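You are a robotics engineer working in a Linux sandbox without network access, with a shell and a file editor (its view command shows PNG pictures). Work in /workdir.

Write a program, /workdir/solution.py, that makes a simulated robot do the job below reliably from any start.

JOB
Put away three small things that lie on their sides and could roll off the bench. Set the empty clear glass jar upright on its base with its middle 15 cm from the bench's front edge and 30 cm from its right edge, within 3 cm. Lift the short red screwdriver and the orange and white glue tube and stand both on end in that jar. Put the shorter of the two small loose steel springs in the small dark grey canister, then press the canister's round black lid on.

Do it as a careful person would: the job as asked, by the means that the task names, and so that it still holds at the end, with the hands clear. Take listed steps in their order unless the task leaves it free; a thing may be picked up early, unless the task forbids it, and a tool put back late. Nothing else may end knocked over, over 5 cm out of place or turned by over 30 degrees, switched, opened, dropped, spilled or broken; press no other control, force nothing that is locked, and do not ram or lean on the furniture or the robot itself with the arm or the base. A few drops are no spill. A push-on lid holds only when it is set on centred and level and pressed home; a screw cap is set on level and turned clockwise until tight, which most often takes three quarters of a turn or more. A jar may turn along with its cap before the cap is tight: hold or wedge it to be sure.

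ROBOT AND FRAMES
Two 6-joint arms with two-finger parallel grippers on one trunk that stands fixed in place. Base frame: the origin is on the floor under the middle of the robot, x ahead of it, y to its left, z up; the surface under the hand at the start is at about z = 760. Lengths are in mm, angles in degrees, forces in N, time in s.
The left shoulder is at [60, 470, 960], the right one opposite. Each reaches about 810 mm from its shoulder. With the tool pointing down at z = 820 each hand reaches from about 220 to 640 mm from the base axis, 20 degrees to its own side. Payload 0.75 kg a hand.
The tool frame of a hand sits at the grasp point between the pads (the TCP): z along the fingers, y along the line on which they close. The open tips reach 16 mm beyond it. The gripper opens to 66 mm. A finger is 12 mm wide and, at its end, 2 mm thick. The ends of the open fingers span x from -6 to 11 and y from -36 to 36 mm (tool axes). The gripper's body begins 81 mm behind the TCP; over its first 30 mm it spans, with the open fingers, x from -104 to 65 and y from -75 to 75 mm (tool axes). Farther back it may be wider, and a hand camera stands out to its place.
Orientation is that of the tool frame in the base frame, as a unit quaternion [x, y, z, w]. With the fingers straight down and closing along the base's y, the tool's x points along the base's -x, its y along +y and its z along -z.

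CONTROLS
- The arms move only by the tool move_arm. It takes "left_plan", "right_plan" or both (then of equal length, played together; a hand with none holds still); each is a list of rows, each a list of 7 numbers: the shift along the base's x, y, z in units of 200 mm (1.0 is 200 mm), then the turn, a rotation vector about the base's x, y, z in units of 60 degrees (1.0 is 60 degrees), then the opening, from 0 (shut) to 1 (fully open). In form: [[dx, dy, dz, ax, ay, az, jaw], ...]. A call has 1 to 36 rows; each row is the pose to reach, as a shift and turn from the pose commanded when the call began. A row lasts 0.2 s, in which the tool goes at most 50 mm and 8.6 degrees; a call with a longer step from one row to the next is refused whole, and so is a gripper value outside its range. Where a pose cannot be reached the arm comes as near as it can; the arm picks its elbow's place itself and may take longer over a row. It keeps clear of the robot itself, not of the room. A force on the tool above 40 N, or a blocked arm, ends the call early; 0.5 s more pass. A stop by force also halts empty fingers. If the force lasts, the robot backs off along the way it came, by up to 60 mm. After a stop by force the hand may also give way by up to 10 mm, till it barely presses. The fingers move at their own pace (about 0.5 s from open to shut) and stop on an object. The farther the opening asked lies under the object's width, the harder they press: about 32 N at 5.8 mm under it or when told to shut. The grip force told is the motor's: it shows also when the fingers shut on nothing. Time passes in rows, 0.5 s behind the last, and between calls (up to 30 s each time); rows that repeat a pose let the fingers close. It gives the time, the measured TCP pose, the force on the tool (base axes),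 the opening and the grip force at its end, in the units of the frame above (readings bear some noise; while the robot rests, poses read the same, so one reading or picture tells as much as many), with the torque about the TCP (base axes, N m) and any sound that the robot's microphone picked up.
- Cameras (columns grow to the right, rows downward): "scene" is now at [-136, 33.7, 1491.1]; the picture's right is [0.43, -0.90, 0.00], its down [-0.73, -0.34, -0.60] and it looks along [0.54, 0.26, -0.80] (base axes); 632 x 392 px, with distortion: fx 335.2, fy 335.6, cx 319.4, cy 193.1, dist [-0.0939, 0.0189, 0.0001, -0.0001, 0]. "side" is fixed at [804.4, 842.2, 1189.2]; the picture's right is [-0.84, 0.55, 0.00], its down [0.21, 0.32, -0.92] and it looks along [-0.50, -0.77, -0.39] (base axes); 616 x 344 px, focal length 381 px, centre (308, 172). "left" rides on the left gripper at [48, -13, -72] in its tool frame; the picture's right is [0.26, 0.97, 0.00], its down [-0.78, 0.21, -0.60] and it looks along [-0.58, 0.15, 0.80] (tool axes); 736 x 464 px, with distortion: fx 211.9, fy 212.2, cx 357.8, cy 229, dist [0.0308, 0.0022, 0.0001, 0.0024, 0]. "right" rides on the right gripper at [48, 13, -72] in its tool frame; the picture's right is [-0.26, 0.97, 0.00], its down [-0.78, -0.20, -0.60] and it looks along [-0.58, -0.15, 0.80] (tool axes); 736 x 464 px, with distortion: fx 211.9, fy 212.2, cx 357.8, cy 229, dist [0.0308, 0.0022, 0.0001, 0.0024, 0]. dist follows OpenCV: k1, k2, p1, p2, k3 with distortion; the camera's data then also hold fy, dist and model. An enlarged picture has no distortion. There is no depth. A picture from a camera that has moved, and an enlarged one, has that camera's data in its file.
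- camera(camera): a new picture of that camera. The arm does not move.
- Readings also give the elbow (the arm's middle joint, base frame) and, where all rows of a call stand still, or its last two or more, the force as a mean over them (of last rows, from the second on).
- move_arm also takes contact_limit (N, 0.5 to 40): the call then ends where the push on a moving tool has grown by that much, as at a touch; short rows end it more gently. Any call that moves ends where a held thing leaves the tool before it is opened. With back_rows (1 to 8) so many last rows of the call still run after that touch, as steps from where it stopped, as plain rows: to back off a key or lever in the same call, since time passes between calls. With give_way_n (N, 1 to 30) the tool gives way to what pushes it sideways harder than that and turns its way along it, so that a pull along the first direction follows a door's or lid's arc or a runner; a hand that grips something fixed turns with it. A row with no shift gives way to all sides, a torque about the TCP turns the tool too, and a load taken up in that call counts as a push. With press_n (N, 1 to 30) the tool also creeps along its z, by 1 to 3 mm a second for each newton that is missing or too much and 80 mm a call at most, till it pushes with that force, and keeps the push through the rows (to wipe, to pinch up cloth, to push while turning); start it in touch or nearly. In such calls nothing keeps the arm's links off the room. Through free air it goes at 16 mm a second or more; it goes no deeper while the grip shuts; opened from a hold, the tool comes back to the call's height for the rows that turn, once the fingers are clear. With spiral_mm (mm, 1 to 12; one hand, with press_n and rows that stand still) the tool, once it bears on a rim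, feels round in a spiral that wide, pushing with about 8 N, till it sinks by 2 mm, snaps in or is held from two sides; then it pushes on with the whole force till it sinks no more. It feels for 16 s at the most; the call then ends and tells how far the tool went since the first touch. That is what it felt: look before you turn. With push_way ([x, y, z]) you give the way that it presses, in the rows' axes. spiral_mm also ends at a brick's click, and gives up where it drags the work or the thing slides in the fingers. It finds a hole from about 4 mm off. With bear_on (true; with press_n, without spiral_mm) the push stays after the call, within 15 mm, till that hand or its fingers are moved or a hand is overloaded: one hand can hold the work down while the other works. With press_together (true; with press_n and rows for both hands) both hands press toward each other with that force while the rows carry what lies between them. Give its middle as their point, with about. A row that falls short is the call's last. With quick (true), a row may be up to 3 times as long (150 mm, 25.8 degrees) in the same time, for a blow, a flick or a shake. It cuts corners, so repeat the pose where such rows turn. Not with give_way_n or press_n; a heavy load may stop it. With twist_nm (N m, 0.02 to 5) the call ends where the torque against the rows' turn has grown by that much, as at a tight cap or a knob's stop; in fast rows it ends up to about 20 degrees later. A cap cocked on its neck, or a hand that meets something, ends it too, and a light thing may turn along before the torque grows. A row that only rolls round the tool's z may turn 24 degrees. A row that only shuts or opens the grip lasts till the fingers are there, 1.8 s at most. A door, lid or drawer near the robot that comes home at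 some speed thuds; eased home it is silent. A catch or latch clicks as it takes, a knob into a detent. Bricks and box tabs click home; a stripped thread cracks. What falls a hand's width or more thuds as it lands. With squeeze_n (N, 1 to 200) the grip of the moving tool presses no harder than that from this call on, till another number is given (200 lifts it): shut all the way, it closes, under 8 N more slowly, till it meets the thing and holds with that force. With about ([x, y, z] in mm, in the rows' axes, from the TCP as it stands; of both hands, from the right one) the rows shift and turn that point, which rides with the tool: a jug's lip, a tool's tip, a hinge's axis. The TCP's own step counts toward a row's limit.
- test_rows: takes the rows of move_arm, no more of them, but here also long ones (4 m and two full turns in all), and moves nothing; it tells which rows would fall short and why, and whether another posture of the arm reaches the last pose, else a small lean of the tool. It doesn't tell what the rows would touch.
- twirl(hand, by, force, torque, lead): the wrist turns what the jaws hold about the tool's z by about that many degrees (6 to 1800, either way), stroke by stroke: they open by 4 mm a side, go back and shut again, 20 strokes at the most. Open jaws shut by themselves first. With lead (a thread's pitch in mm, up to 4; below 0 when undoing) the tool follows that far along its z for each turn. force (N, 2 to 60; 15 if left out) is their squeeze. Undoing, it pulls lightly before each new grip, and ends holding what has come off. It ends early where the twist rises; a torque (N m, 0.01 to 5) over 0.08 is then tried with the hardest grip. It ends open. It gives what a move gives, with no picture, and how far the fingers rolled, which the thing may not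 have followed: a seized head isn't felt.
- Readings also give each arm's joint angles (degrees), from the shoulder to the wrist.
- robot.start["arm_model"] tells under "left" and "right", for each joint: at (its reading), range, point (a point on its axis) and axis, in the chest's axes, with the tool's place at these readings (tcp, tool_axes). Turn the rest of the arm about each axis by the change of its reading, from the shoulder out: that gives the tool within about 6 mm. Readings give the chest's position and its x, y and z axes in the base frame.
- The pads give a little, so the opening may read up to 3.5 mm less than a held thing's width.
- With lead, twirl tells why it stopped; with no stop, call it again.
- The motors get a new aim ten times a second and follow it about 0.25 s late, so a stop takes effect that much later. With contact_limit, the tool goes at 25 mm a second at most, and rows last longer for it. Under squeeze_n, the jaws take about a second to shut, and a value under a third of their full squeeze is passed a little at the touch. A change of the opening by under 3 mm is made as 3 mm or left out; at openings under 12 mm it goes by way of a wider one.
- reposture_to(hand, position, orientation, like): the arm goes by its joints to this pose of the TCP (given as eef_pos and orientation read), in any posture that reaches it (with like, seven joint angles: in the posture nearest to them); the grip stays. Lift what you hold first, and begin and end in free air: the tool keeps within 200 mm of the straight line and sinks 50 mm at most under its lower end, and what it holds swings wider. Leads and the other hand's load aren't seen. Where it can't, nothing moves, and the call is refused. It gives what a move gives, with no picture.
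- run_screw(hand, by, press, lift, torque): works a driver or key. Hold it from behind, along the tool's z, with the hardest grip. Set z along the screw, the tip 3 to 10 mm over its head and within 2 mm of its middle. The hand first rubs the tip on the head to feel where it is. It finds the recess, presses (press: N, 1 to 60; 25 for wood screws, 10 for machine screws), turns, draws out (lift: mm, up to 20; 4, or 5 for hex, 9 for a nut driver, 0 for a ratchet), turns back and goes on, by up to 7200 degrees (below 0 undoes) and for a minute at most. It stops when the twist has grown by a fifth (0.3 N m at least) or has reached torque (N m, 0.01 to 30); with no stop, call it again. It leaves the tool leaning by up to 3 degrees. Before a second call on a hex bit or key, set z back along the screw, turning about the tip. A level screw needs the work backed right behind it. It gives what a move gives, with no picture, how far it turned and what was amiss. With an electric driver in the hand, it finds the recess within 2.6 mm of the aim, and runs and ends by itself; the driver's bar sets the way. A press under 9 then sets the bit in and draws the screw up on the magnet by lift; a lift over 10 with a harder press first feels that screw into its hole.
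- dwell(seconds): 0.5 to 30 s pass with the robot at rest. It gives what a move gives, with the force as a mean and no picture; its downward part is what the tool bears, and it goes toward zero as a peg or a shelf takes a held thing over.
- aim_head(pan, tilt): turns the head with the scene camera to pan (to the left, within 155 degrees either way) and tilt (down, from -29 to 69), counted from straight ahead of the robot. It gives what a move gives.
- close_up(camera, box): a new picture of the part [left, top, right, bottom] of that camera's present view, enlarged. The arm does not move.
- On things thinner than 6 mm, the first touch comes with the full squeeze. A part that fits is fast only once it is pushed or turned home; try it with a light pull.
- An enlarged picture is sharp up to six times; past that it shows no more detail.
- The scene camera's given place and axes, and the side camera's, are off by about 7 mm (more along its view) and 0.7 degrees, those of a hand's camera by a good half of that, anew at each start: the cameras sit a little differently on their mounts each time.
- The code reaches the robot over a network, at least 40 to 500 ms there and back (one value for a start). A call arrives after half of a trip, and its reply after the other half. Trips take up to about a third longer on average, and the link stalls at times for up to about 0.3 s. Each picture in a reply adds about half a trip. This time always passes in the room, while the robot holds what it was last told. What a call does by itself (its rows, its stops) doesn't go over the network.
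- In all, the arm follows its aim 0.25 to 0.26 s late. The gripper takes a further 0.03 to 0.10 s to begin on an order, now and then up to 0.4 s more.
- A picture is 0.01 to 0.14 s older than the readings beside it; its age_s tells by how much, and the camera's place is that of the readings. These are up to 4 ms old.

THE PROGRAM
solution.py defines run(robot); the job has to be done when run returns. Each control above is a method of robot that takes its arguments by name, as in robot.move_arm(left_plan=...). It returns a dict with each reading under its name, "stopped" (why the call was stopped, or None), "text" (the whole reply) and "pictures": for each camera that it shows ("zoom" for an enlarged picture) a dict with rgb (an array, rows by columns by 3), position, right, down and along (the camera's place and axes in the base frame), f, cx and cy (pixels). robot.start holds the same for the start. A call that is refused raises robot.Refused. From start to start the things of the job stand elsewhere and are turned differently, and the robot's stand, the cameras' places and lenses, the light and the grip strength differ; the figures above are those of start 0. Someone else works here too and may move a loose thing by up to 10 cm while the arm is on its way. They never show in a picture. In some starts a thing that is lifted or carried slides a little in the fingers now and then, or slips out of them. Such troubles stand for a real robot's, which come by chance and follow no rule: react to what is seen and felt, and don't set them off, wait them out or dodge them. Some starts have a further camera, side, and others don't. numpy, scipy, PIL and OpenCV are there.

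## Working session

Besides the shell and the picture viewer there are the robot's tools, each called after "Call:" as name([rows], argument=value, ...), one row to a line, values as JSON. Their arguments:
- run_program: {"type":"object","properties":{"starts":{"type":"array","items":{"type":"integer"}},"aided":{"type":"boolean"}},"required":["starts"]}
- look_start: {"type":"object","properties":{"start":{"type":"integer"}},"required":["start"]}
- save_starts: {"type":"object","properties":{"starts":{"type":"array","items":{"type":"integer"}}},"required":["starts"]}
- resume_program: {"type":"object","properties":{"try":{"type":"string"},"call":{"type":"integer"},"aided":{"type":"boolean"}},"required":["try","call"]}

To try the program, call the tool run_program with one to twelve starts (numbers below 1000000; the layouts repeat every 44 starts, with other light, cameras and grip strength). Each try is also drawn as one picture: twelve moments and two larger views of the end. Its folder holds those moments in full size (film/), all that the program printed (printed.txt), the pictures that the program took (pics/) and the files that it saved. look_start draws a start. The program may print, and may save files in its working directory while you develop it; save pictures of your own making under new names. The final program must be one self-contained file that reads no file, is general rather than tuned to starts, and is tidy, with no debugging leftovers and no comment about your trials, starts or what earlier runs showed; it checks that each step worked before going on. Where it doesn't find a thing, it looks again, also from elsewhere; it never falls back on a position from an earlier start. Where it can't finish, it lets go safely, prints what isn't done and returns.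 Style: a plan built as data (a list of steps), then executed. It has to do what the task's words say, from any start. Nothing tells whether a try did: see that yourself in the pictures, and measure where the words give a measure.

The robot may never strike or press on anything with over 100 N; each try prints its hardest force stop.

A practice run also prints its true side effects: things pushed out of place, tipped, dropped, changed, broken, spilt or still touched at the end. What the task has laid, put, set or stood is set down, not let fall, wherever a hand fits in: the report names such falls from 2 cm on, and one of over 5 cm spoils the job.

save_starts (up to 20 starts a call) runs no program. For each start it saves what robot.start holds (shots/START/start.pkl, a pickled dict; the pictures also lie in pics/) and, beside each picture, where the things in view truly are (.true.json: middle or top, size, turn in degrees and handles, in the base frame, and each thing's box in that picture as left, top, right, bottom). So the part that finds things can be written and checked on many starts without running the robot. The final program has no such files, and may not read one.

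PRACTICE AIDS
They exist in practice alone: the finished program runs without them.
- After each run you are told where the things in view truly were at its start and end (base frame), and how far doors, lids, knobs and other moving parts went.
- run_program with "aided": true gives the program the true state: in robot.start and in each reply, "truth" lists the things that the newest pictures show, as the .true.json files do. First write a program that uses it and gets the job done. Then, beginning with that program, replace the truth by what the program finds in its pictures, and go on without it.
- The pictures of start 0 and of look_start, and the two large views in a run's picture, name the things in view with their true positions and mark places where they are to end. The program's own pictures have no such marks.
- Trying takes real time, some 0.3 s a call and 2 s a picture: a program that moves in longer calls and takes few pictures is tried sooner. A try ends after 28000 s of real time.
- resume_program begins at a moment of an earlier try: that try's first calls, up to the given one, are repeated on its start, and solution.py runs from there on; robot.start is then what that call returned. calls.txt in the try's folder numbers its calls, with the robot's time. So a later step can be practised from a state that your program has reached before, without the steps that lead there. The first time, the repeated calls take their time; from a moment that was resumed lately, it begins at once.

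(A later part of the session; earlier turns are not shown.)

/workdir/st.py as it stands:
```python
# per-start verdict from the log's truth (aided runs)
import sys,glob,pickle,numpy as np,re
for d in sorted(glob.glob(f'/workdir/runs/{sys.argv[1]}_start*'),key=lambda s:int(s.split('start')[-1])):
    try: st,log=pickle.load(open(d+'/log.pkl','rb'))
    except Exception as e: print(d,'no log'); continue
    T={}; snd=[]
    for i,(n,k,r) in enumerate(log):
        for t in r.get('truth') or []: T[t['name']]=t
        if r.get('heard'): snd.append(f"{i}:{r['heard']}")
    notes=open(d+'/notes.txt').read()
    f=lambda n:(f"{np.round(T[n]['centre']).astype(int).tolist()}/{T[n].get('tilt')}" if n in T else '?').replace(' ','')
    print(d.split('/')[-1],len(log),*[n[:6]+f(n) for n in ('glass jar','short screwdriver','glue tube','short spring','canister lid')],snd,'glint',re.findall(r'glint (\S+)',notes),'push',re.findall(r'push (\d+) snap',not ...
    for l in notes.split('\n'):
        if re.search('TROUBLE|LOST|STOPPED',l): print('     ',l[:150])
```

Call:
run_program(starts=[148,149,150,151,152,153,154,155,156,157,158,159], aided=true)

```text
start 148: the program ran to its end; ended at 861 s after 405 calls; force stops 0; side effects: none; picture: runs/028_start148/film.png
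truly, at the start (base frame, mm): glass jar middle [414.0, 10.0, 792.0], turned 65.0 degrees; workbench end top [300.0, 50.0, 760.0], turned -90.0 degrees; short screwdriver middle [582.0, 453.0, 770.0], turned -99.0 degrees; glue tube middle [585.0, 489.0, 767.0], turned 23.0 degrees; short spring middle [586.0, 354.0, 764.0], turned -69.0 degrees; canister middle [305.0, 24.0, 784.0], turned 47.0 degrees; soldering iron middle [409.0, 345.0, 837.0], turned 28.0 degrees; canister lid middle [320.0, -60.0, 763.0], turned -90.0 degrees; handle rest middle [289.0, 280.0, 808.0], turned -152.0 degrees; lid middle [542.0, -9.0, 824.0], turned -155.0 degrees; slip-joint pliers handle middle [395.0, 296.0, 768.0], turned to 0.0 degrees (shut 0.0, open 28.0); slip-joint pliers middle [405.0, 322.0, 768.0], turned -155.0 degrees; flux jar middle [542.0, -9.0, 794.0], turned -155.0 degrees; cloth tape middle [479.0, 196.0, 784.0], turned -90.0 degrees; insulating tape middle [393.0, 458.0, 786.0], turned -90.0 degrees; insulating tape middle [402.0, 445.0, 768.0], turned -90.0 degrees
truly, at the end (base frame, mm): glass jar middle [354.0, 150.0, 792.0], turned 86.0 degrees; workbench end top [300.0, 50.0, 760.0], turned -90.0 degrees; short screwdriver middle [343.0, 160.0, 811.0], turned 111.0 degrees; glue tube middle [359.0, 143.0, 795.0], turned 153.0 degrees; short spring middle [305.0, 24.0, 777.0], turned -95.0 degrees; canister middle [302.0, 20.0, 784.0], turned 47.0 degrees; soldering iron middle [410.0, 345.0, 837.0], turned 28.0 degrees; insulating tape middle [393.0, 458.0, 786.0], turned -90.0 degrees; insulating tape middle [402.0, 445.0, 768.0], turned -90.0 degrees; long-nose pliers handle middle [449.0, 498.0, 766.0], turned to -0.0 degrees (shut 0.0,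 open 28.0); long-nose pliers middle [468.0, 514.0, 766.0], turned -173.0 degrees; tape scrap middle [447.0, 432.0, 766.0], turned -90.0 degrees; large screwdriver middle [541.0, 598.0, 773.0], turned -65.0 degrees; guitar string middle [351.0, 659.0, 767.0]; sixth tuner key middle [509.0, 600.0, 795.0], turned to -0.0 degrees (shut 0.0, open 360.0); handle rest middle [289.0, 280.0, 808.0], turned -152.0 degrees
truly, parts that move: slip-joint pliers handle turns from 0 (shut) to 28 (open) degrees: 0 at the start, 0 to 0 on the way, 0 at the end; long-nose pliers handle turns from 0 (shut) to 28 (open) degrees: -0 at the start, -0 to -0 on the way, -0 at the end; sixth tuner key turns from 0 (shut) to 360 (open) degrees: -0 at the start, -0 to -0 on the way, -0 at the end; fifth tuner key turns from 0 (shut) to 360 (open) degrees: -0 at the start, -0 to -0 on the way, -0 at the end; second tuner key turns from 0 (shut) to 360 (open) degrees: -0 at the start, -0 to -0 on the way, -0 at the end; third tuner key turns from 0 (shut) to 360 (open) degrees: -0 at the start, -0 to -0 on the way, -0 at the end; first tuner key turns from 0 (shut) to 360 (open) degrees: -0 at the start, -0 to -0 on the way, -0 at the end; fourth tuner key turns from 0 (shut) to 360 (open) degrees: -0 at the start, -0 to -0 on the way, -0 at the end
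Could not stand the screwdriver in the jar at this try: the jar has been moved.
real s 1485

start 149: the program ran to its end; ended at 707 s after 336 calls; force stops 0; side effects: none; picture: runs/028_start149/film.png
truly, at the start (base frame, mm): glass jar middle [454.0, -46.0, 792.0], turned -20.0 degrees; workbench end top [300.0, 0.0, 760.0], turned -90.0 degrees; short screwdriver middle [582.0, 403.0, 770.0], turned -99.0 degrees; glue tube middle [585.0, 439.0, 767.0], turned 23.0 degrees; short spring middle [586.0, 305.0, 764.0], turned -69.0 degrees; canister middle [339.0, 30.0, 784.0], turned -153.0 degrees; soldering iron middle [409.0, 295.0, 837.0], turned 28.0 degrees; canister lid middle [320.0, -110.0, 763.0], turned -90.0 degrees; lid middle [542.0, -59.0, 824.0], turned -155.0 degrees; handle rest middle [289.0, 230.0, 808.0], turned -152.0 degrees; flux jar middle [542.0, -59.0, 794.0], turned -155.0 degrees; slip-joint pliers handle middle [395.0, 246.0, 768.0], turned to 0.0 degrees (shut 0.0, open 28.0); slip-joint pliers middle [405.0, 272.0, 768.0], turned -155.0 degrees; drilling block middle [566.0, 32.0, 802.0], turned -152.0 degrees; cloth tape middle [479.0, 146.0, 784.0], turned -90.0 degrees; insulating tape middle [393.0, 408.0, 786.0], turned -90.0 degrees
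truly, at the end (base frame, mm): glass jar middle [365.0, 109.0, 792.0], turned 8.0 degrees; workbench end top [300.0, 0.0, 760.0], turned -90.0 degrees; short screwdriver middle [359.0, 122.0, 811.0], turned -134.0 degrees; glue tube middle [371.0, 104.0, 795.0], turned 153.0 degrees; short spring middle [337.0, 26.0, 777.0], turned -97.0 degrees; canister middle [336.0, 26.0, 784.0], turned -154.0 degrees; insulating tape middle [393.0, 408.0, 786.0], turned -90.0 degrees; soldering iron middle [410.0, 295.0, 837.0], turned 28.0 degrees; guitar string middle [351.0, 609.0, 767.0]; insulating tape middle [402.0, 395.0, 768.0], turned -90.0 degrees; long-nose pliers middle [467.0, 464.0, 766.0], turned -173.0 degrees; long-nose pliers handle middle [449.0, 448.0, 766.0], turned to -0.0 degrees (shut 0.0, open 28.0); sixth tuner key middle [509.0, 551.0, 795.0], turned to -0.0 degrees (shut 0.0, open 360.0); large screwdriver middle [541.0, 548.0, 773.0], turned -65.0 degrees; guitar string middle [352.0, 677.0, 777.0]; fifth tuner key middle [536.0, 537.0, 795.0], turned to -0.0 degrees (shut 0.0, open 360.0)
truly, parts that move: slip-joint pliers handle turns from 0 (shut) to 28 (open) degrees: 0 at the start, 0 to 0 on the way, 0 at the end; long-nose pliers handle turns from 0 (shut) to 28 (open) degrees: -0 at the start, -0 to -0 on the way, -0 at the end; sixth tuner key turns from 0 (shut) to 360 (open) degrees: -0 at the start, -0 to -0 on the way, -0 at the end; fifth tuner key turns from 0 (shut) to 360 (open) degrees: -0 at the start, -0 to -0 on the way, -0 at the end; fourth tuner key turns from 0 (shut) to 360 (open) degrees: -0 at the start, -0 to -0 on the way, -0 at the end; third tuner key turns from 0 (shut) to 360 (open) degrees: -0 at the start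, -0 to -0 on the way, -0 at the end; second tuner key turns from 0 (shut) to 360 (open) degrees: -0 at the start, -0 to -0 on the way, -0 at the end; first tuner key turns from 0 (shut) to 360 (open) degrees: -0 at the start, -0 to -0 on the way, -0 at the end
real s 1356

start 150: the program ran to its end; ended at 714 s after 344 calls; force stops 0; side effects: none; picture: runs/028_start150/film.png
truly, at the start (base frame, mm): glass jar middle [454.0, -67.0, 792.0], turned -75.0 degrees; workbench end top [300.0, 0.0, 760.0], turned -90.0 degrees; short screwdriver middle [582.0, 403.0, 770.0], turned -99.0 degrees; glue tube middle [585.0, 439.0, 767.0], turned 23.0 degrees; short spring middle [586.0, 304.0, 764.0], turned -69.0 degrees; canister middle [251.0, -77.0, 784.0], turned 69.0 degrees; soldering iron middle [409.0, 295.0, 837.0], turned 28.0 degrees; handle rest middle [289.0, 230.0, 808.0], turned -152.0 degrees; slip-joint pliers handle middle [395.0, 246.0, 768.0], turned to 0.0 degrees (shut 0.0, open 28.0); canister lid middle [320.0, -110.0, 763.0], turned -90.0 degrees; slip-joint pliers middle [405.0, 272.0, 768.0], turned -155.0 degrees; cloth tape middle [479.0, 146.0, 784.0], turned -90.0 degrees; lid middle [542.0, -59.0, 824.0], turned -155.0 degrees; long spring middle [506.0, 217.0, 764.0], turned -55.0 degrees; insulating tape middle [393.0, 408.0, 786.0], turned -90.0 degrees; insulating tape middle [402.0, 395.0, 768.0], turned -90.0 degrees
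truly, at the end (base frame, mm): glass jar middle [356.0, 109.0, 792.0], turned -35.0 degrees; workbench end top [300.0, 0.0, 760.0], turned -90.0 degrees; short screwdriver middle [349.0, 121.0, 811.0], turned -133.0 degrees; glue tube middle [361.0, 102.0, 795.0], turned 109.0 degrees; short spring middle [252.0, -76.0, 777.0], turned -140.0 degrees; canister middle [249.0, -80.0, 784.0], turned 67.0 degrees; insulating tape middle [393.0, 408.0, 786.0], turned -90.0 degrees; guitar string middle [351.0, 609.0, 767.0]; soldering iron middle [410.0, 295.0, 837.0], turned 28.0 degrees; insulating tape middle [402.0, 395.0, 768.0], turned -90.0 degrees; long-nose pliers middle [468.0, 464.0, 766.0], turned -173.0 degrees; long-nose pliers handle middle [449.0, 448.0, 766.0], turned to -0.0 degrees (shut 0.0, open 28.0); large screwdriver middle [541.0, 548.0, 773.0], turned -65.0 degrees; sixth tuner key middle [509.0, 550.0, 795.0], turned to -0.0 degrees (shut 0.0, open 360.0); guitar string middle [352.0, 677.0, 777.0]; tape scrap middle [447.0, 382.0, 766.0], turned -90.0 degrees
truly, parts that move: slip-joint pliers handle turns from 0 (shut) to 28 (open) degrees: 0 at the start, 0 to 0 on the way, 0 at the end; long-nose pliers handle turns from 0 (shut) to 28 (open) degrees: -0 at the start, -0 to -0 on the way, -0 at the end; sixth tuner key turns from 0 (shut) to 360 (open) degrees: -0 at the start, -0 to -0 on the way, -0 at the end; fifth tuner key turns from 0 (shut) to 360 (open) degrees: -0 at the start, -0 to -0 on the way, -0 at the end; fourth tuner key turns from 0 (shut) to 360 (open) degrees: -0 at the start, -0 to -0 on the way, -0 at the end; third tuner key turns from 0 (shut) to 360 (open) degrees: -0 at the start, -0 to -0 on the way, -0 at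 the end; second tuner key turns from 0 (shut) to 360 (open) degrees: -0 at the start, -0 to -0 on the way, -0 at the end; first tuner key turns from 0 (shut) to 360 (open) degrees: -0 at the start, -0 to -0 on the way, -0 at the end
real s 1349

start 151: the program ran to its end; ended at 654 s after 338 calls; force stops 0; side effects: none; picture: runs/028_start151/film.png
truly, at the start (base frame, mm): glass jar middle [407.0, -74.0, 792.0], turned -34.0 degrees; workbench end top [300.0, 0.0, 760.0], turned -90.0 degrees; short screwdriver middle [582.0, 403.0, 770.0], turned -99.0 degrees; glue tube middle [585.0, 439.0, 767.0], turned 23.0 degrees; short spring middle [586.0, 304.0, 764.0], turned -69.0 degrees; canister middle [325.0, -3.0, 784.0], turned 171.0 degrees; canister lid middle [320.0, -110.0, 763.0], turned -90.0 degrees; lid middle [542.0, -59.0, 824.0], turned -155.0 degrees; flux jar middle [542.0, -59.0, 794.0], turned -155.0 degrees; soldering iron middle [409.0, 295.0, 837.0], turned 28.0 degrees; drilling block middle [566.0, 31.0, 802.0], turned -152.0 degrees; cloth tape middle [479.0, 146.0, 784.0], turned -90.0 degrees; handle rest middle [289.0, 230.0, 808.0], turned -152.0 degrees; slip-joint pliers handle middle [395.0, 246.0, 768.0], turned to 0.0 degrees (shut 0.0, open 28.0); slip-joint pliers middle [405.0, 272.0, 768.0], turned -155.0 degrees; long spring middle [506.0, 217.0, 764.0], turned -55.0 degrees
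truly, at the end (base frame, mm): glass jar middle [361.0, 105.0, 792.0], turned -24.0 degrees; workbench end top [300.0, 0.0, 760.0], turned -90.0 degrees; short screwdriver middle [355.0, 117.0, 811.0], turned -141.0 degrees; glue tube middle [364.0, 97.0, 795.0], turned 134.0 degrees; short spring middle [324.0, -3.0, 777.0], turned -97.0 degrees; canister middle [323.0, -5.0, 784.0], turned 171.0 degrees; insulating tape middle [393.0, 408.0, 786.0], turned -90.0 degrees; soldering iron middle [410.0, 295.0, 837.0], turned 28.0 degrees; insulating tape middle [402.0, 395.0, 768.0], turned -90.0 degrees; long-nose pliers middle [468.0, 464.0, 766.0], turned -173.0 degrees; long-nose pliers handle middle [449.0, 448.0, 766.0], turned to -0.0 degrees (shut 0.0, open 28.0); large screwdriver middle [541.0, 548.0, 773.0], turned -65.0 degrees; guitar string middle [352.0, 677.0, 777.0]; guitar neck middle [429.0, 660.0, 781.0], turned -33.0 degrees; pin puller middle [518.0, 431.0, 765.0], turned -156.0 degrees; iron stand middle [494.0, 355.0, 807.0], turned -165.0 degrees
truly, parts that move: slip-joint pliers handle turns from 0 (shut) to 28 (open) degrees: 0 at the start, 0 to 0 on the way, 0 at the end; long-nose pliers handle turns from 0 (shut) to 28 (open) degrees: -0 at the start, -0 to -0 on the way, -0 at the end; sixth tuner key turns from 0 (shut) to 360 (open) degrees: -0 at the start, -0 to -0 on the way, -0 at the end; fifth tuner key turns from 0 (shut) to 360 (open) degrees: -0 at the start, -0 to -0 on the way, -0 at the end; fourth tuner key turns from 0 (shut) to 360 (open) degrees: -0 at the start, -0 to -0 on the way, -0 at the end; third tuner key turns from 0 (shut) to 360 (open) degrees: -0 at the start, -0 to -0 on the way, -0 at the end
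real s 1321

start 152: the program ran to its end; ended at 837 s after 392 calls; force stops 0; side effects: none; picture: runs/028_start152/film.png
truly, at the start (base frame, mm): glass jar middle [468.0, -69.0, 792.0], turned 32.0 degrees; workbench end top [350.0, 0.0, 760.0], turned -90.0 degrees; short screwdriver middle [632.0, 403.0, 770.0], turned -99.0 degrees; glue tube middle [635.0, 439.0, 767.0], turned 23.0 degrees; short spring middle [636.0, 304.0, 764.0], turned -69.0 degrees; canister middle [285.0, 20.0, 784.0], turned 88.0 degrees; canister lid middle [370.0, -110.0, 763.0], turned -90.0 degrees; soldering iron middle [459.0, 295.0, 837.0], turned 28.0 degrees; handle rest middle [339.0, 230.0, 808.0], turned -152.0 degrees; lid middle [592.0, -59.0, 824.0], turned -155.0 degrees; slip-joint pliers handle middle [445.0, 246.0, 768.0], turned to 0.0 degrees (shut 0.0, open 28.0); slip-joint pliers middle [455.0, 272.0, 768.0], turned -155.0 degrees; flux jar middle [592.0, -59.0, 794.0], turned -155.0 degrees; cloth tape middle [529.0, 146.0, 784.0], turned -90.0 degrees; drilling block middle [616.0, 31.0, 802.0], turned -152.0 degrees; insulating tape middle [443.0, 408.0, 786.0], turned -90.0 degrees
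truly, at the end (base frame, mm): glass jar middle [413.0, 98.0, 792.0], turned 48.0 degrees; workbench end top [350.0, 0.0, 760.0], turned -90.0 degrees; short screwdriver middle [406.0, 111.0, 811.0], turned -133.0 degrees; glue tube middle [416.0, 89.0, 795.0], turned 143.0 degrees; short spring middle [287.0, 21.0, 777.0], turned 95.0 degrees; canister middle [286.0, 21.0, 784.0], turned 88.0 degrees; insulating tape middle [443.0, 408.0, 786.0], turned -90.0 degrees; guitar string middle [401.0, 609.0, 767.0]; soldering iron middle [460.0, 295.0, 837.0], turned 28.0 degrees; insulating tape middle [452.0, 395.0, 768.0], turned -90.0 degrees; long-nose pliers middle [518.0, 464.0, 766.0], turned -173.0 degrees; long-nose pliers handle middle [499.0, 448.0, 766.0], turned to -0.0 degrees (shut 0.0, open 28.0); guitar string middle [402.0, 677.0, 777.0]; large screwdriver middle [591.0, 548.0, 773.0], turned -65.0 degrees; sixth tuner key middle [559.0, 550.0, 795.0], turned to -0.0 degrees (shut 0.0, open 360.0); guitar neck middle [479.0, 660.0, 781.0], turned -33.0 degrees
truly, parts that move: slip-joint pliers handle turns from 0 (shut) to 28 (open) degrees: 0 at the start, 0 to 0 on the way, 0 at the end; long-nose pliers handle turns from 0 (shut) to 28 (open) degrees: -0 at the start, -0 to -0 on the way, -0 at the end; sixth tuner key turns from 0 (shut) to 360 (open) degrees: -0 at the start, -0 to -0 on the way, -0 at the end; fifth tuner key turns from 0 (shut) to 360 (open) degrees: -0 at the start, -0 to -0 on the way, -0 at the end; third tuner key turns from 0 (shut) to 360 (open) degrees: -0 at the start, -0 to -0 on the way, -0 at the end; second tuner key turns from 0 (shut) to 360 (open) degrees: -0 at the start, -0 to -0 on the way, -0 at the end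; fourth tuner key turns from 0 (shut) to 360 (open) degrees: -0 at the start, -0 to -0 on the way, -0 at the end; first tuner key turns from 0 (shut) to 360 (open) degrees: -0 at the start, -0 to -0 on the way, -0 at the end
real s 1528

start 153: the program ran to its end; ended at 586 s after 332 calls; force stops 0; side effects: none; picture: runs/028_start153/film.png
truly, at the start (base frame, mm): glass jar middle [403.0, -60.0, 792.0], turned 18.0 degrees; workbench end top [300.0, 0.0, 760.0], turned -90.0 degrees; short screwdriver middle [582.0, 403.0, 770.0], turned -99.0 degrees; glue tube middle [585.0, 439.0, 767.0], turned 23.0 degrees; short spring middle [586.0, 304.0, 764.0], turned -69.0 degrees; canister middle [264.0, -25.0, 784.0], turned -123.0 degrees; soldering iron middle [409.0, 295.0, 837.0], turned 28.0 degrees; canister lid middle [320.0, -110.0, 763.0], turned -90.0 degrees; handle rest middle [289.0, 230.0, 808.0], turned -152.0 degrees; slip-joint pliers handle middle [395.0, 246.0, 768.0], turned to 0.0 degrees (shut 0.0, open 28.0); slip-joint pliers middle [405.0, 272.0, 768.0], turned -155.0 degrees; cloth tape middle [479.0, 146.0, 784.0], turned -90.0 degrees; insulating tape middle [393.0, 408.0, 786.0], turned -90.0 degrees; lid middle [542.0, -59.0, 824.0], turned -155.0 degrees; insulating tape middle [402.0, 395.0, 768.0], turned -90.0 degrees; long spring middle [506.0, 217.0, 764.0], turned -55.0 degrees
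truly, at the end (base frame, mm): glass jar middle [358.0, 94.0, 792.0], turned 20.0 degrees; workbench end top [300.0, 0.0, 760.0], turned -90.0 degrees; short screwdriver middle [351.0, 106.0, 811.0], turned -138.0 degrees; glue tube middle [364.0, 89.0, 795.0], turned 154.0 degrees; short spring middle [265.0, -27.0, 777.0], turned -138.0 degrees; canister middle [263.0, -28.0, 784.0], turned -115.0 degrees; insulating tape middle [393.0, 408.0, 786.0], turned -90.0 degrees; guitar string middle [351.0, 609.0, 767.0]; soldering iron middle [410.0, 295.0, 837.0], turned 28.0 degrees; insulating tape middle [402.0, 395.0, 768.0], turned -90.0 degrees; long-nose pliers middle [468.0, 464.0, 766.0], turned -173.0 degrees; long-nose pliers handle middle [449.0, 448.0, 766.0], turned to -0.0 degrees (shut 0.0, open 28.0); large screwdriver middle [541.0, 548.0, 773.0], turned -65.0 degrees; sixth tuner key middle [509.0, 550.0, 795.0], turned to -0.0 degrees (shut 0.0, open 360.0); guitar string middle [352.0, 677.0, 777.0]; fifth tuner key middle [536.0, 537.0, 795.0], turned to -0.0 degrees (shut 0.0, open 360.0)
truly, parts that move: slip-joint pliers handle turns from 0 (shut) to 28 (open) degrees: 0 at the start, 0 to 0 on the way, 0 at the end; long-nose pliers handle turns from 0 (shut) to 28 (open) degrees: -0 at the start, -0 to -0 on the way, -0 at the end; sixth tuner key turns from 0 (shut) to 360 (open) degrees: -0 at the start, -0 to -0 on the way, -0 at the end; fifth tuner key turns from 0 (shut) to 360 (open) degrees: -0 at the start, -0 to -0 on the way, -0 at the end; fourth tuner key turns from 0 (shut) to 360 (open) degrees: -0 at the start, -0 to -0 on the way, -0 at the end; third tuner key turns from 0 (shut) to 360 (open) degrees: -0 at the start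, -0 to -0 on the way, -0 at the end; second tuner key turns from 0 (shut) to 360 (open) degrees: -0 at the start, -0 to -0 on the way, -0 at the end; first tuner key turns from 0 (shut) to 360 (open) degrees: -0 at the start, -0 to -0 on the way, -0 at the end
real s 1268

start 154: the program ran to its end; ended at 635 s after 369 calls; force stops 0; side effects: none; picture: runs/028_start154/film.png
truly, at the start (base frame, mm): glass jar middle [412.0, -54.0, 792.0], turned 11.0 degrees; workbench end top [300.0, 0.0, 760.0], turned -90.0 degrees; short screwdriver middle [582.0, 403.0, 770.0], turned -99.0 degrees; glue tube middle [585.0, 439.0, 767.0], turned 23.0 degrees; short spring middle [586.0, 305.0, 764.0], turned -69.0 degrees; canister middle [303.0, -20.0, 784.0], turned -27.0 degrees; soldering iron middle [409.0, 295.0, 837.0], turned 28.0 degrees; handle rest middle [289.0, 230.0, 808.0], turned -152.0 degrees; canister lid middle [320.0, -110.0, 763.0], turned -90.0 degrees; slip-joint pliers handle middle [395.0, 246.0, 768.0], turned to 0.0 degrees (shut 0.0, open 28.0); slip-joint pliers middle [405.0, 272.0, 768.0], turned -155.0 degrees; cloth tape middle [479.0, 146.0, 784.0], turned -90.0 degrees; lid middle [542.0, -59.0, 824.0], turned -155.0 degrees; insulating tape middle [393.0, 408.0, 786.0], turned -90.0 degrees; long spring middle [506.0, 217.0, 764.0], turned -55.0 degrees; insulating tape middle [402.0, 395.0, 768.0], turned -90.0 degrees
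truly, at the end (base frame, mm): glass jar middle [357.0, 106.0, 792.0], turned 44.0 degrees; workbench end top [300.0, 0.0, 760.0], turned -90.0 degrees; short screwdriver middle [351.0, 119.0, 811.0], turned -139.0 degrees; glue tube middle [362.0, 95.0, 795.0], turned 142.0 degrees; short spring middle [303.0, -20.0, 777.0], turned -139.0 degrees; canister middle [301.0, -24.0, 784.0], turned -27.0 degrees; insulating tape middle [393.0, 408.0, 786.0], turned -90.0 degrees; soldering iron middle [410.0, 295.0, 837.0], turned 28.0 degrees; long-nose pliers middle [467.0, 464.0, 766.0], turned -173.0 degrees; insulating tape middle [402.0, 395.0, 768.0], turned -90.0 degrees; long-nose pliers handle middle [449.0, 448.0, 766.0], turned to -0.0 degrees (shut 0.0, open 28.0); sixth tuner key middle [509.0, 551.0, 795.0], turned to -0.0 degrees (shut 0.0, open 360.0); large screwdriver middle [541.0, 548.0, 773.0], turned -65.0 degrees; guitar string middle [352.0, 677.0, 777.0]; fifth tuner key middle [536.0, 537.0, 795.0], turned to -0.0 degrees (shut 0.0, open 360.0); tape scrap middle [447.0, 382.0, 766.0], turned -90.0 degrees
truly, parts that move: slip-joint pliers handle turns from 0 (shut) to 28 (open) degrees: 0 at the start, 0 to 0 on the way, 0 at the end; long-nose pliers handle turns from 0 (shut) to 28 (open) degrees: -0 at the start, -0 to -0 on the way, -0 at the end; sixth tuner key turns from 0 (shut) to 360 (open) degrees: -0 at the start, -0 to -0 on the way, -0 at the end; fifth tuner key turns from 0 (shut) to 360 (open) degrees: -0 at the start, -0 to -0 on the way, -0 at the end; fourth tuner key turns from 0 (shut) to 360 (open) degrees: -0 at the start, -0 to -0 on the way, -0 at the end; third tuner key turns from 0 (shut) to 360 (open) degrees: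 -0 at the start, -0 to -0 on the way, -0 at the end; second tuner key turns from 0 (shut) to 360 (open) degrees: -0 at the start, -0 to -0 on the way, -0 at the end; first tuner key turns from 0 (shut) to 360 (open) degrees: -0 at the start, -0 to -0 on the way, -0 at the end
real s 1339

start 155: the program ran to its end; ended at 821 s after 362 calls; force stops 0; side effects: none; picture: runs/028_start155/film.png
truly, at the start (base frame, mm): glass jar middle [447.0, -11.0, 792.0], turned -77.0 degrees; workbench end top [300.0, 50.0, 760.0], turned -90.0 degrees; short screwdriver middle [582.0, 453.0, 770.0], turned -99.0 degrees; glue tube middle [585.0, 489.0, 767.0], turned 23.0 degrees; short spring middle [586.0, 354.0, 764.0], turned -69.0 degrees; canister middle [265.0, 70.0, 784.0], turned -42.0 degrees; soldering iron middle [409.0, 345.0, 837.0], turned 28.0 degrees; canister lid middle [320.0, -60.0, 763.0], turned -90.0 degrees; handle rest middle [289.0, 280.0, 808.0], turned -152.0 degrees; lid middle [542.0, -9.0, 824.0], turned -155.0 degrees; slip-joint pliers middle [405.0, 322.0, 768.0], turned -155.0 degrees; slip-joint pliers handle middle [395.0, 296.0, 768.0], turned to 0.0 degrees (shut 0.0, open 28.0); insulating tape middle [393.0, 458.0, 786.0], turned -90.0 degrees; insulating tape middle [402.0, 445.0, 768.0], turned -90.0 degrees; flux jar middle [542.0, -9.0, 794.0], turned -155.0 degrees; tape scrap middle [447.0, 432.0, 766.0], turned -90.0 degrees
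truly, at the end (base frame, mm): glass jar middle [362.0, 148.0, 792.0], turned -75.0 degrees; workbench end top [300.0, 50.0, 760.0], turned -90.0 degrees; short screwdriver middle [352.0, 158.0, 811.0], turned 111.0 degrees; glue tube middle [368.0, 140.0, 795.0], turned 108.0 degrees; short spring middle [266.0, 67.0, 777.0], turned -120.0 degrees; canister middle [265.0, 61.0, 784.0], turned -38.0 degrees; soldering iron middle [410.0, 345.0, 837.0], turned 28.0 degrees; insulating tape middle [393.0, 458.0, 786.0], turned -90.0 degrees; insulating tape middle [402.0, 445.0, 768.0], turned -90.0 degrees; long-nose pliers handle middle [449.0, 498.0, 766.0], turned to -0.0 degrees (shut 0.0, open 28.0); long-nose pliers middle [468.0, 514.0, 766.0], turned -173.0 degrees; tape scrap middle [447.0, 432.0, 766.0], turned -90.0 degrees; large screwdriver middle [541.0, 598.0, 773.0], turned -65.0 degrees; sixth tuner key middle [509.0, 600.0, 795.0], turned to -0.0 degrees (shut 0.0, open 360.0); iron stand middle [494.0, 405.0, 807.0], turned -165.0 degrees; fifth tuner key middle [536.0, 587.0, 795.0], turned to -0.0 degrees (shut 0.0, open 360.0)
truly, parts that move: slip-joint pliers handle turns from 0 (shut) to 28 (open) degrees: 0 at the start, 0 to 0 on the way, 0 at the end; long-nose pliers handle turns from 0 (shut) to 28 (open) degrees: -0 at the start, -0 to -0 on the way, -0 at the end; sixth tuner key turns from 0 (shut) to 360 (open) degrees: -0 at the start, -0 to -0 on the way, -0 at the end; second tuner key turns from 0 (shut) to 360 (open) degrees: -0 at the start, -0 to -0 on the way, -0 at the end; third tuner key turns from 0 (shut) to 360 (open) degrees: -0 at the start, -0 to -0 on the way, -0 at the end; first tuner key turns from 0 (shut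) to 360 (open) degrees: -0 at the start, -0 to -0 on the way, -0 at the end; fourth tuner key turns from 0 (shut) to 360 (open) degrees: -0 at the start, -0 to -0 on the way, -0 at the end; fifth tuner key turns from 0 (shut) to 360 (open) degrees: -0 at the start, -0 to -0 on the way, -0 at the end
real s 1481

start 156: the program ran to its end; ended at 751 s after 371 calls; force stops 0; side effects: none; picture: runs/028_start156/film.png
truly, at the start (base frame, mm): glass jar middle [490.0, -50.0, 792.0], turned -90.0 degrees; workbench end top [350.0, 0.0, 760.0], turned -90.0 degrees; short screwdriver middle [632.0, 403.0, 770.0], turned -99.0 degrees; glue tube middle [635.0, 439.0, 767.0], turned 23.0 degrees; short spring middle [636.0, 305.0, 764.0], turned -69.0 degrees; canister middle [350.0, 121.0, 784.0], turned -13.0 degrees; canister lid middle [370.0, -110.0, 763.0], turned -90.0 degrees; soldering iron middle [459.0, 295.0, 837.0], turned 28.0 degrees; lid middle [592.0, -59.0, 824.0], turned -155.0 degrees; handle rest middle [339.0, 230.0, 808.0], turned -152.0 degrees; flux jar middle [592.0, -59.0, 794.0], turned -155.0 degrees; drilling block middle [616.0, 32.0, 802.0], turned -152.0 degrees; cloth tape middle [529.0, 146.0, 784.0], turned -90.0 degrees; slip-joint pliers middle [455.0, 272.0, 768.0], turned -155.0 degrees; slip-joint pliers handle middle [445.0, 246.0, 768.0], turned to 0.0 degrees (shut 0.0, open 28.0); insulating tape middle [443.0, 408.0, 786.0], turned -90.0 degrees
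truly, at the end (base frame, mm): glass jar middle [416.0, 101.0, 792.0], turned -82.0 degrees; workbench end top [350.0, 0.0, 760.0], turned -90.0 degrees; short screwdriver middle [408.0, 112.0, 811.0], turned 108.0 degrees; glue tube middle [421.0, 93.0, 795.0], turned 99.0 degrees; short spring middle [349.0, 121.0, 777.0], turned 154.0 degrees; canister middle [349.0, 122.0, 784.0], turned -13.0 degrees; insulating tape middle [443.0, 408.0, 786.0], turned -90.0 degrees; guitar string middle [401.0, 609.0, 767.0]; soldering iron middle [460.0, 295.0, 837.0], turned 28.0 degrees; insulating tape middle [452.0, 395.0, 768.0], turned -90.0 degrees; guitar string middle [402.0, 677.0, 777.0]; long-nose pliers middle [517.0, 464.0, 766.0], turned -173.0 degrees; long-nose pliers handle middle [499.0, 448.0, 766.0], turned to -0.0 degrees (shut 0.0, open 28.0); large screwdriver middle [591.0, 548.0, 773.0], turned -65.0 degrees; sixth tuner key middle [559.0, 551.0, 795.0], turned to -0.0 degrees (shut 0.0, open 360.0); guitar neck middle [479.0, 660.0, 781.0], turned -33.0 degrees
truly, parts that move: slip-joint pliers handle turns from 0 (shut) to 28 (open) degrees: 0 at the start, 0 to 0 on the way, 0 at the end; long-nose pliers handle turns from 0 (shut) to 28 (open) degrees: -0 at the start, -0 to -0 on the way, -0 at the end; sixth tuner key turns from 0 (shut) to 360 (open) degrees: -0 at the start, -0 to -0 on the way, -0 at the end; fifth tuner key turns from 0 (shut) to 360 (open) degrees: -0 at the start, -0 to -0 on the way, -0 at the end; third tuner key turns from 0 (shut) to 360 (open) degrees: -0 at the start, -0 to -0 on the way, -0 at the end; second tuner key turns from 0 (shut) to 360 (open) degrees: -0 at the start, -0 to -0 on the way, -0 at the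 end; fourth tuner key turns from 0 (shut) to 360 (open) degrees: -0 at the start, -0 to -0 on the way, -0 at the end; first tuner key turns from 0 (shut) to 360 (open) degrees: -0 at the start, -0 to -0 on the way, -0 at the end
real s 1437

start 157: the program ran to its end; ended at 672 s after 354 calls; force stops 0; side effects: none; picture: runs/028_start157/film.png
truly, at the start (base frame, mm): glass jar middle [410.0, -83.0, 792.0], turned -59.0 degrees; workbench end top [300.0, 0.0, 760.0], turned -90.0 degrees; short screwdriver middle [582.0, 403.0, 770.0], turned -99.0 degrees; glue tube middle [585.0, 439.0, 767.0], turned 23.0 degrees; short spring middle [586.0, 305.0, 764.0], turned -69.0 degrees; canister middle [327.0, -5.0, 784.0], turned 117.0 degrees; soldering iron middle [409.0, 295.0, 837.0], turned 28.0 degrees; canister lid middle [320.0, -110.0, 763.0], turned -90.0 degrees; handle rest middle [289.0, 230.0, 808.0], turned -152.0 degrees; lid middle [542.0, -59.0, 824.0], turned -155.0 degrees; slip-joint pliers handle middle [395.0, 246.0, 768.0], turned to 0.0 degrees (shut 0.0, open 28.0); slip-joint pliers middle [405.0, 272.0, 768.0], turned -155.0 degrees; flux jar middle [542.0, -59.0, 794.0], turned -155.0 degrees; insulating tape middle [393.0, 408.0, 786.0], turned -90.0 degrees; drilling block middle [566.0, 32.0, 802.0], turned -152.0 degrees; cloth tape middle [479.0, 146.0, 784.0], turned -90.0 degrees
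truly, at the end (base frame, mm): glass jar middle [357.0, 107.0, 792.0], turned -78.0 degrees; workbench end top [300.0, 0.0, 760.0], turned -90.0 degrees; short screwdriver middle [349.0, 119.0, 811.0], turned -137.0 degrees; glue tube middle [362.0, 101.0, 795.0], turned 155.0 degrees; short spring middle [323.0, -9.0, 776.0], turned -97.0 degrees; canister middle [322.0, -9.0, 784.0], turned 117.0 degrees; insulating tape middle [393.0, 408.0, 786.0], turned -90.0 degrees; soldering iron middle [409.0, 295.0, 837.0], turned 28.0 degrees; guitar string middle [351.0, 609.0, 767.0]; insulating tape middle [402.0, 395.0, 768.0], turned -90.0 degrees; long-nose pliers middle [467.0, 464.0, 766.0], turned -173.0 degrees; long-nose pliers handle middle [449.0, 448.0, 766.0], turned to -0.0 degrees (shut 0.0, open 28.0); large screwdriver middle [541.0, 548.0, 773.0], turned -65.0 degrees; sixth tuner key middle [509.0, 551.0, 795.0], turned to -0.0 degrees (shut 0.0, open 360.0); guitar string middle [352.0, 677.0, 777.0]; tape scrap middle [447.0, 382.0, 766.0], turned -90.0 degrees
truly, parts that move: slip-joint pliers handle turns from 0 (shut) to 28 (open) degrees: 0 at the start, 0 to 0 on the way, 0 at the end; long-nose pliers handle turns from 0 (shut) to 28 (open) degrees: -0 at the start, -0 to -0 on the way, -0 at the end; sixth tuner key turns from 0 (shut) to 360 (open) degrees: -0 at the start, -0 to -0 on the way, -0 at the end; fifth tuner key turns from 0 (shut) to 360 (open) degrees: -0 at the start, -0 to -0 on the way, -0 at the end; fourth tuner key turns from 0 (shut) to 360 (open) degrees: -0 at the start, -0 to -0 on the way, -0 at the end; third tuner key turns from 0 (shut) to 360 (open) degrees: -0 at the start, -0 to -0 on the way, -0 at the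 end; second tuner key turns from 0 (shut) to 360 (open) degrees: -0 at the start, -0 to -0 on the way, -0 at the end; first tuner key turns from 0 (shut) to 360 (open) degrees: -0 at the start, -0 to -0 on the way, -0 at the end
real s 1344

start 158: the program ran to its end; ended at 783 s after 370 calls; force stops 0; side effects: none; picture: runs/028_start158/film.png
truly, at the start (base frame, mm): glass jar middle [453.0, -60.0, 792.0], turned -148.0 degrees; workbench end top [300.0, 0.0, 760.0], turned -90.0 degrees; short screwdriver middle [582.0, 403.0, 770.0], turned -99.0 degrees; glue tube middle [585.0, 439.0, 767.0], turned 23.0 degrees; short spring middle [586.0, 304.0, 764.0], turned -69.0 degrees; canister middle [278.0, 7.0, 784.0], turned -105.0 degrees; canister lid middle [320.0, -110.0, 763.0], turned -90.0 degrees; lid middle [542.0, -59.0, 824.0], turned -155.0 degrees; soldering iron middle [409.0, 295.0, 837.0], turned 28.0 degrees; flux jar middle [542.0, -59.0, 794.0], turned -155.0 degrees; drilling block middle [566.0, 31.0, 802.0], turned -152.0 degrees; cloth tape middle [479.0, 146.0, 784.0], turned -90.0 degrees; handle rest middle [289.0, 230.0, 808.0], turned -152.0 degrees; slip-joint pliers middle [405.0, 272.0, 768.0], turned -155.0 degrees; slip-joint pliers handle middle [395.0, 246.0, 768.0], turned to 0.0 degrees (shut 0.0, open 28.0); insulating tape middle [393.0, 408.0, 786.0], turned -90.0 degrees
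truly, at the end (base frame, mm): glass jar middle [363.0, 101.0, 792.0], turned -153.0 degrees; workbench end top [300.0, 0.0, 760.0], turned -90.0 degrees; short screwdriver middle [354.0, 111.0, 811.0], turned -139.0 degrees; glue tube middle [367.0, 94.0, 795.0], turned 153.0 degrees; short spring middle [279.0, 5.0, 777.0], turned -136.0 degrees; canister middle [279.0, 3.0, 784.0], turned -106.0 degrees; insulating tape middle [393.0, 408.0, 786.0], turned -90.0 degrees; soldering iron middle [410.0, 295.0, 837.0], turned 28.0 degrees; guitar string middle [351.0, 609.0, 767.0]; insulating tape middle [402.0, 395.0, 768.0], turned -90.0 degrees; long-nose pliers middle [468.0, 464.0, 766.0], turned -173.0 degrees; long-nose pliers handle middle [449.0, 448.0, 766.0], turned to -0.0 degrees (shut 0.0, open 28.0); large screwdriver middle [541.0, 548.0, 773.0], turned -65.0 degrees; sixth tuner key middle [509.0, 550.0, 795.0], turned to -0.0 degrees (shut 0.0, open 360.0); tape scrap middle [447.0, 382.0, 766.0], turned -90.0 degrees; guitar string middle [352.0, 677.0, 777.0]
truly, parts that move: slip-joint pliers handle turns from 0 (shut) to 28 (open) degrees: 0 at the start, 0 to 0 on the way, 0 at the end; long-nose pliers handle turns from 0 (shut) to 28 (open) degrees: -0 at the start, -0 to -0 on the way, -0 at the end; sixth tuner key turns from 0 (shut) to 360 (open) degrees: -0 at the start, -0 to -0 on the way, -0 at the end; fifth tuner key turns from 0 (shut) to 360 (open) degrees: -0 at the start, -0 to -0 on the way, -0 at the end; fourth tuner key turns from 0 (shut) to 360 (open) degrees: -0 at the start, -0 to -0 on the way, -0 at the end; third tuner key turns from 0 (shut) to 360 (open) degrees: -0 at the start, -0 to -0 on the way, -0 at the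 end; second tuner key turns from 0 (shut) to 360 (open) degrees: -0 at the start, -0 to -0 on the way, -0 at the end; first tuner key turns from 0 (shut) to 360 (open) degrees: -0 at the start, -0 to -0 on the way, -0 at the end
real s 1411

start 159: the program ran to its end; ended at 610 s after 332 calls; force stops 0; side effects: none; picture: runs/028_start159/film.png
truly, at the start (base frame, mm): glass jar middle [429.0, -75.0, 792.0], turned 38.0 degrees; workbench end top [300.0, 0.0, 760.0], turned -90.0 degrees; short screwdriver middle [582.0, 403.0, 770.0], turned -99.0 degrees; glue tube middle [585.0, 439.0, 767.0], turned 23.0 degrees; short spring middle [586.0, 305.0, 764.0], turned -69.0 degrees; canister middle [243.0, 42.0, 784.0], turned 140.0 degrees; canister lid middle [320.0, -110.0, 763.0], turned -90.0 degrees; lid middle [542.0, -59.0, 824.0], turned -155.0 degrees; flux jar middle [542.0, -59.0, 794.0], turned -155.0 degrees; soldering iron middle [409.0, 295.0, 837.0], turned 28.0 degrees; drilling block middle [566.0, 32.0, 802.0], turned -152.0 degrees; handle rest middle [289.0, 230.0, 808.0], turned -152.0 degrees; cloth tape middle [479.0, 146.0, 784.0], turned -90.0 degrees; slip-joint pliers handle middle [395.0, 246.0, 768.0], turned to 0.0 degrees (shut 0.0, open 28.0); slip-joint pliers middle [405.0, 272.0, 768.0], turned -155.0 degrees; bag of cable middle [691.0, -111.0, 831.0], turned -90.0 degrees
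truly, at the end (base frame, mm): glass jar middle [362.0, 108.0, 792.0], turned 78.0 degrees; workbench end top [300.0, 0.0, 760.0], turned -90.0 degrees; short screwdriver middle [355.0, 121.0, 811.0], turned -139.0 degrees; glue tube middle [366.0, 99.0, 795.0], turned 143.0 degrees; short spring middle [243.0, 42.0, 777.0], turned -134.0 degrees; canister middle [243.0, 41.0, 784.0], turned 142.0 degrees; insulating tape middle [393.0, 408.0, 786.0], turned -90.0 degrees; soldering iron middle [409.0, 295.0, 837.0], turned 28.0 degrees; insulating tape middle [402.0, 395.0, 768.0], turned -90.0 degrees; long-nose pliers middle [467.0, 464.0, 766.0], turned -173.0 degrees; long-nose pliers handle middle [449.0, 448.0, 766.0], turned to -0.0 degrees (shut 0.0, open 28.0); sixth tuner key middle [509.0, 551.0, 795.0], turned to -0.0 degrees (shut 0.0, open 360.0); large screwdriver middle [541.0, 548.0, 773.0], turned -65.0 degrees; guitar string middle [352.0, 677.0, 777.0]; fifth tuner key middle [536.0, 537.0, 795.0], turned to -0.0 degrees (shut 0.0, open 360.0); tape scrap middle [447.0, 382.0, 766.0], turned -90.0 degrees
truly, parts that move: slip-joint pliers handle turns from 0 (shut) to 28 (open) degrees: 0 at the start, 0 to 0 on the way, 0 at the end; long-nose pliers handle turns from 0 (shut) to 28 (open) degrees: -0 at the start, -0 to -0 on the way, -0 at the end; sixth tuner key turns from 0 (shut) to 360 (open) degrees: -0 at the start, -0 to -0 on the way, -0 at the end; fifth tuner key turns from 0 (shut) to 360 (open) degrees: -0 at the start, -0 to -0 on the way, -0 at the end; fourth tuner key turns from 0 (shut) to 360 (open) degrees: -0 at the start, -0 to -0 on the way, -0 at the end; third tuner key turns from 0 (shut) to 360 (open) degrees: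 -0 at the start, -0 to -0 on the way, -0 at the end; second tuner key turns from 0 (shut) to 360 (open) degrees: -0 at the start, -0 to -0 on the way, -0 at the end; first tuner key turns from 0 (shut) to 360 (open) degrees: -0 at the start, -0 to -0 on the way, -0 at the end
real s 1291
```

```bash
cd /workdir && export OMP_NUM_THREADS=1 && python3 st.py 028; python3 lidstat.py 028 | tail -20; grep -h -E "glint" runs/028_*/notes.txt | awk '{print $3}' | sort -n | tr '\n' ' '; echo; grep -E "peek|shows" runs/028_start14[89]/notes.txt runs/028_start155/notes.txt | cut -c1-120; grep -h peek runs/028_*/notes.txt | awk '{print $3,$4,$5,$6,$7}' | sort | tr '\n' ';'
```

```text
028_start148 405 glass [354,150,792]/0 short [343,160,811]/180 glue t[359,143,795]/180 short [305,24,777]/0 canist[302,20,809]/0 ['389:snap'] glint ['0.74'] push ['12']
      189 TROUBLE the jar has been moved
028_start149 336 glass [365,109,792]/0 short [359,122,811]/180 glue t[371,104,795]/180 short [337,26,777]/0 canist[336,26,809]/0 ['320:snap'] glint ['0.98'] push ['16']
028_start150 344 glass [356,109,792]/0 short [349,121,811]/180 glue t[361,102,795]/180 short [252,-76,777]/180 canist[249,-80,809]/0 ['328:snap'] glint ['0.59'] push ['16']
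028_start151 338 glass [361,105,792]/0 short [355,117,811]/180 glue t[364,97,795]/180 short [324,-3,777]/0 canist[323,-5,809]/0 ['322:snap'] glint ['0.75'] push ['12']
028_start152 392 glass [413,98,792]/0 short [406,111,811]/180 glue t[416,89,795]/180 short [287,21,777]/180 canist[286,21,809]/0 ['376:snap'] glint ['0.86'] push ['8']
028_start153 332 glass [358,94,792]/0 short [351,106,811]/180 glue t[364,89,795]/180 short [265,-27,777]/180 canist[263,-28,809]/0 ['316:snap'] glint ['0.67'] push ['12']
028_start154 369 glass [357,106,792]/0 short [351,119,811]/180 glue t[362,95,795]/180 short [303,-20,777]/180 canist[301,-24,809]/0 ['353:snap'] glint ['0.5'] push ['12']
028_start155 362 glass [362,148,792]/0 short [352,158,811]/180 glue t[368,140,795]/180 short [266,67,777]/180 canist[265,61,809]/0 ['346:snap'] glint ['0.62'] push ['12']
028_start156 371 glass [416,101,792]/0 short [408,112,811]/180 glue t[421,93,795]/180 short [349,121,777]/0 canist[349,122,809]/0 ['355:snap'] glint ['0.87'] push ['12']
028_start157 354 glass [357,107,792]/0 short [349,119,811]/180 glue t[362,101,795]/180 short [323,-9,776]/41 canist[322,-9,809]/0 ['338:snap'] glint ['0.37'] push ['12']
028_start158 370 glass [363,101,792]/0 short [354,111,811]/180 glue t[367,94,795]/180 short [279,5,777]/180 canist[279,3,809]/0 ['354:snap'] glint ['0.66'] push ['8']
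028_start159 332 glass [362,108,792]/0 short [355,121,811]/180 glue t[366,99,795]/180 short [243,42,777]/180 canist[243,41,809]/0 ['316:snap'] glint ['1.13'] push ['12']
028_start148 r h63 p15 ['3', '0.4'] before [-0.5  0.9] down [ 0.6 -0. ] -2.5 push [0. 0.] [ 0.2 -0.4] tilt 4 ['12', 'snap']
028_start149 r h61 p15 ['5', '0.7'] before [-0.9 -0.5] down [ 0.2 -0.5] 0.2 push [-0.9 -0.5] [-1.8 -0.5] tilt 1 ['16', 'snap']
028_start150 r h48 p0 ['6', '0.8'] before [-0.7 -0.7] down [-0.7  0. ] -0.5 push [0. 0.] [-1.7 -0.1] tilt 2 ['16', 'snap']
028_start151 r h60 p11 ['1', '0.5'] before [-0.9 -0.5] down [-0.1 -0.3] -2.7 push [-0.9 -0.5] [-0.5 -0.1] tilt 0 ['12', 'snap']
028_start152 r h51 p10 ['3', '0.6'] before [-0.6  0.8] down [ 1.1 -0.5] -3.3 push [0. 0.] [ 0.6 -0.7] tilt 1 ['8', 'snap']
028_start153 r h50 p0 ['3', '0.8'] before [0.8 0.6] down [-0.7 -0.2] -2.4 push [-0.8 -0.6] [-0.6 -0.4] tilt 0 ['12', 'snap']
028_start154 r h62 p-0 ['4', '0.4'] before [ 0.5 -0.9] down [-0.2 -0.2] -2.1 push [ 0.5 -0.9] [-0.3 -0.3] tilt 0 ['12', 'snap']
028_start155 r h54 p20 ['5', '0.9'] before [0. 0.] down [ 0.5 -0.2] -2.0 push [-0.8 -0.6] [ 0.3 -0.4] tilt 0 ['12', 'snap']
028_start156 r h64 p40 ['4', '0.7'] before [-0.4  0.9] down [ 0.7 -1.1] -0.3 push [-0.4  0.9] [-0.7 -0.8] tilt 0 ['12', 'snap']
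028_start157 r h60 p5 ['2', '0.4'] before [-0.5  0.9] down [0.3 0.4] -2.7 push [0. 0.] [0.2 0. ] tilt 0 ['12', 'snap']
028_start158 r h50 p5 ['4', '0.6'] before [-0.8 -0.6] down [ 0.2 -0.6] -2.7 push [ 0.6 -0.8] [ 0.4 -1.2] tilt 0 ['8', 'snap']
028_start159 r h55 p10 ['8', '1.9'] before [-1.4  0.2] down [0.2 0. ] -0.2 push [-0.8 -0.6] [-0.4 -0.4] tilt 1 ['12', 'snap']
[-0.45, 0.1, 0.17, -0.27, -0.29, -0.29] [0.58, 0.67, 0.52, 0.37, 0.52, 0.47]
0.37 0.5 0.59 0.62 0.66 0.67 0.74 0.75 0.86 0.87 0.98 1.13 
runs/028_start148/notes.txt:221   shows 0.91
runs/028_start148/notes.txt:221 peek glass jar left 0.54 0.6
runs/028_start148/notes.txt:221   shows 0.91
runs/028_start148/notes.txt:221 peek glass jar scene 0.57 2.2
runs/028_start148/notes.txt:296   shows 0.95
runs/028_start148/notes.txt:296 peek glass jar left 0.59 1.0
runs/028_start148/notes.txt:296   shows 0.97
runs/028_start148/notes.txt:296 peek glass jar scene 0.55 2.3
runs/028_start148/notes.txt:352   shows 0.83
runs/028_start148/notes.txt:352 peek canister right 0.62 0.6
runs/028_start148/notes.txt:352   shows 0.29
runs/028_start148/notes.txt:384   shows 0.0
runs/028_start148/notes.txt:384   shows 0.0
runs/028_start149/notes.txt:150   shows 0.26
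runs/028_start149/notes.txt:150   shows 0.81
runs/028_start149/notes.txt:150 peek glass jar scene 0.59 0.8
runs/028_start149/notes.txt:224   shows 0.95
runs/028_start149/notes.txt:224 peek glass jar left 0.62 0.1
runs/028_start149/notes.txt:224   shows 0.97
runs/028_start149/notes.txt:224 peek glass jar scene 0.51 2.9
runs/028_start149/notes.txt:280   shows 0.79
runs/028_start149/notes.txt:280 peek canister right 0.63 0.3
runs/028_start149/notes.txt:280   shows 0.31
runs/028_start149/notes.txt:312   shows 0.0
runs/028_start149/notes.txt:312   shows 0.0
runs/028_start155/notes.txt:166   shows 0.91
runs/028_start155/notes.txt:166 peek glass jar left 0.59 0.1
runs/028_start155/notes.txt:166   shows 0.91
runs/028_start155/notes.txt:166 peek glass jar scene 0.57 0.7
runs/028_start155/notes.txt:251   shows 0.88
runs/028_start155/notes.txt:251 peek glass jar left 0.6 0.2
runs/028_start155/notes.txt:251   shows 0.97
runs/028_start155/notes.txt:251 peek glass jar scene 0.56 1.3
runs/028_start155/notes.txt:306   shows 0.83
runs/028_start155/notes.txt:306 peek canister right 0.65 1.1
runs/028_start155/notes.txt:306   shows 0.0
runs/028_start155/notes.txt:339   shows 0.24
runs/028_start155/notes.txt:339   shows 0.0
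canister left 0.55 0.7 ;canister left 0.66 0.5 ;canister right 0.56 0.4 ;canister right 0.61 1.1 ;canister right 0.62 0.6 ;canister right 0.62 0.7 ;canister right 0.63 0.3 ;canister right 0.63 1.1 ;canister right 0.63 1.4 ;canister right 0.65 1.1 ;canister right 0.66 0.9 ;canister right 0.67 0.5 ;canister right 0.71 0.3 ;canister scene 0.63 0.5 ;glass jar left 0.54 0.6;glass jar left 0.58 0.2;glass jar left 0.59 0.1;glass jar left 0.59 0.3;glass jar left 0.59 1.0;glass jar left 0.59 1.1;glass jar left 0.6 0.2;glass jar left 0.62 0.1;glass jar left 0.62 0.2;glass jar left 0.62 0.2;glass jar left 0.63 0.1;glass jar left 0.63 0.2;glass jar left 0.64 0.3;glass jar left 0.65 0.1;glass jar left 0.65 0.2;glass jar right 0.31 1.7;glass jar right 0.35 2.5;glass jar right 0.39 0.3;glass jar right 0.39 0.6;glass jar right 0.4 0.1;glass jar right 0.4 0.7;glass jar right 0.43 1.1;glass jar right 0.44 0.1;glass jar scene 0.46 1.0;glass jar scene 0.47 0.5;glass jar scene 0.49 2.4;glass jar scene 0.5 1.8;glass jar scene 0.51 2.9;glass jar scene 0.52 0.8;glass jar scene 0.52 1.6;glass jar scene 0.53 0.9;glass jar scene 0.53 1.7;glass jar scene 0.53 2.0;glass jar scene 0.53 2.7;glass jar scene 0.55 2.3;glass jar scene 0.56 0.3;glass jar scene 0.56 1.3;glass jar scene 0.57 0.7;glass jar scene 0.57 1.7;glass jar scene 0.57 2.2;glass jar scene 0.58 1.2;glass jar scene 0.59 0.8;glass jar scene 0.59 0.9;glass jar scene 0.59 3.2;glass jar scene 0.6 1.5;glass jar scene 0.6 2.6;glass jar scene 0.61 0.7;
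```

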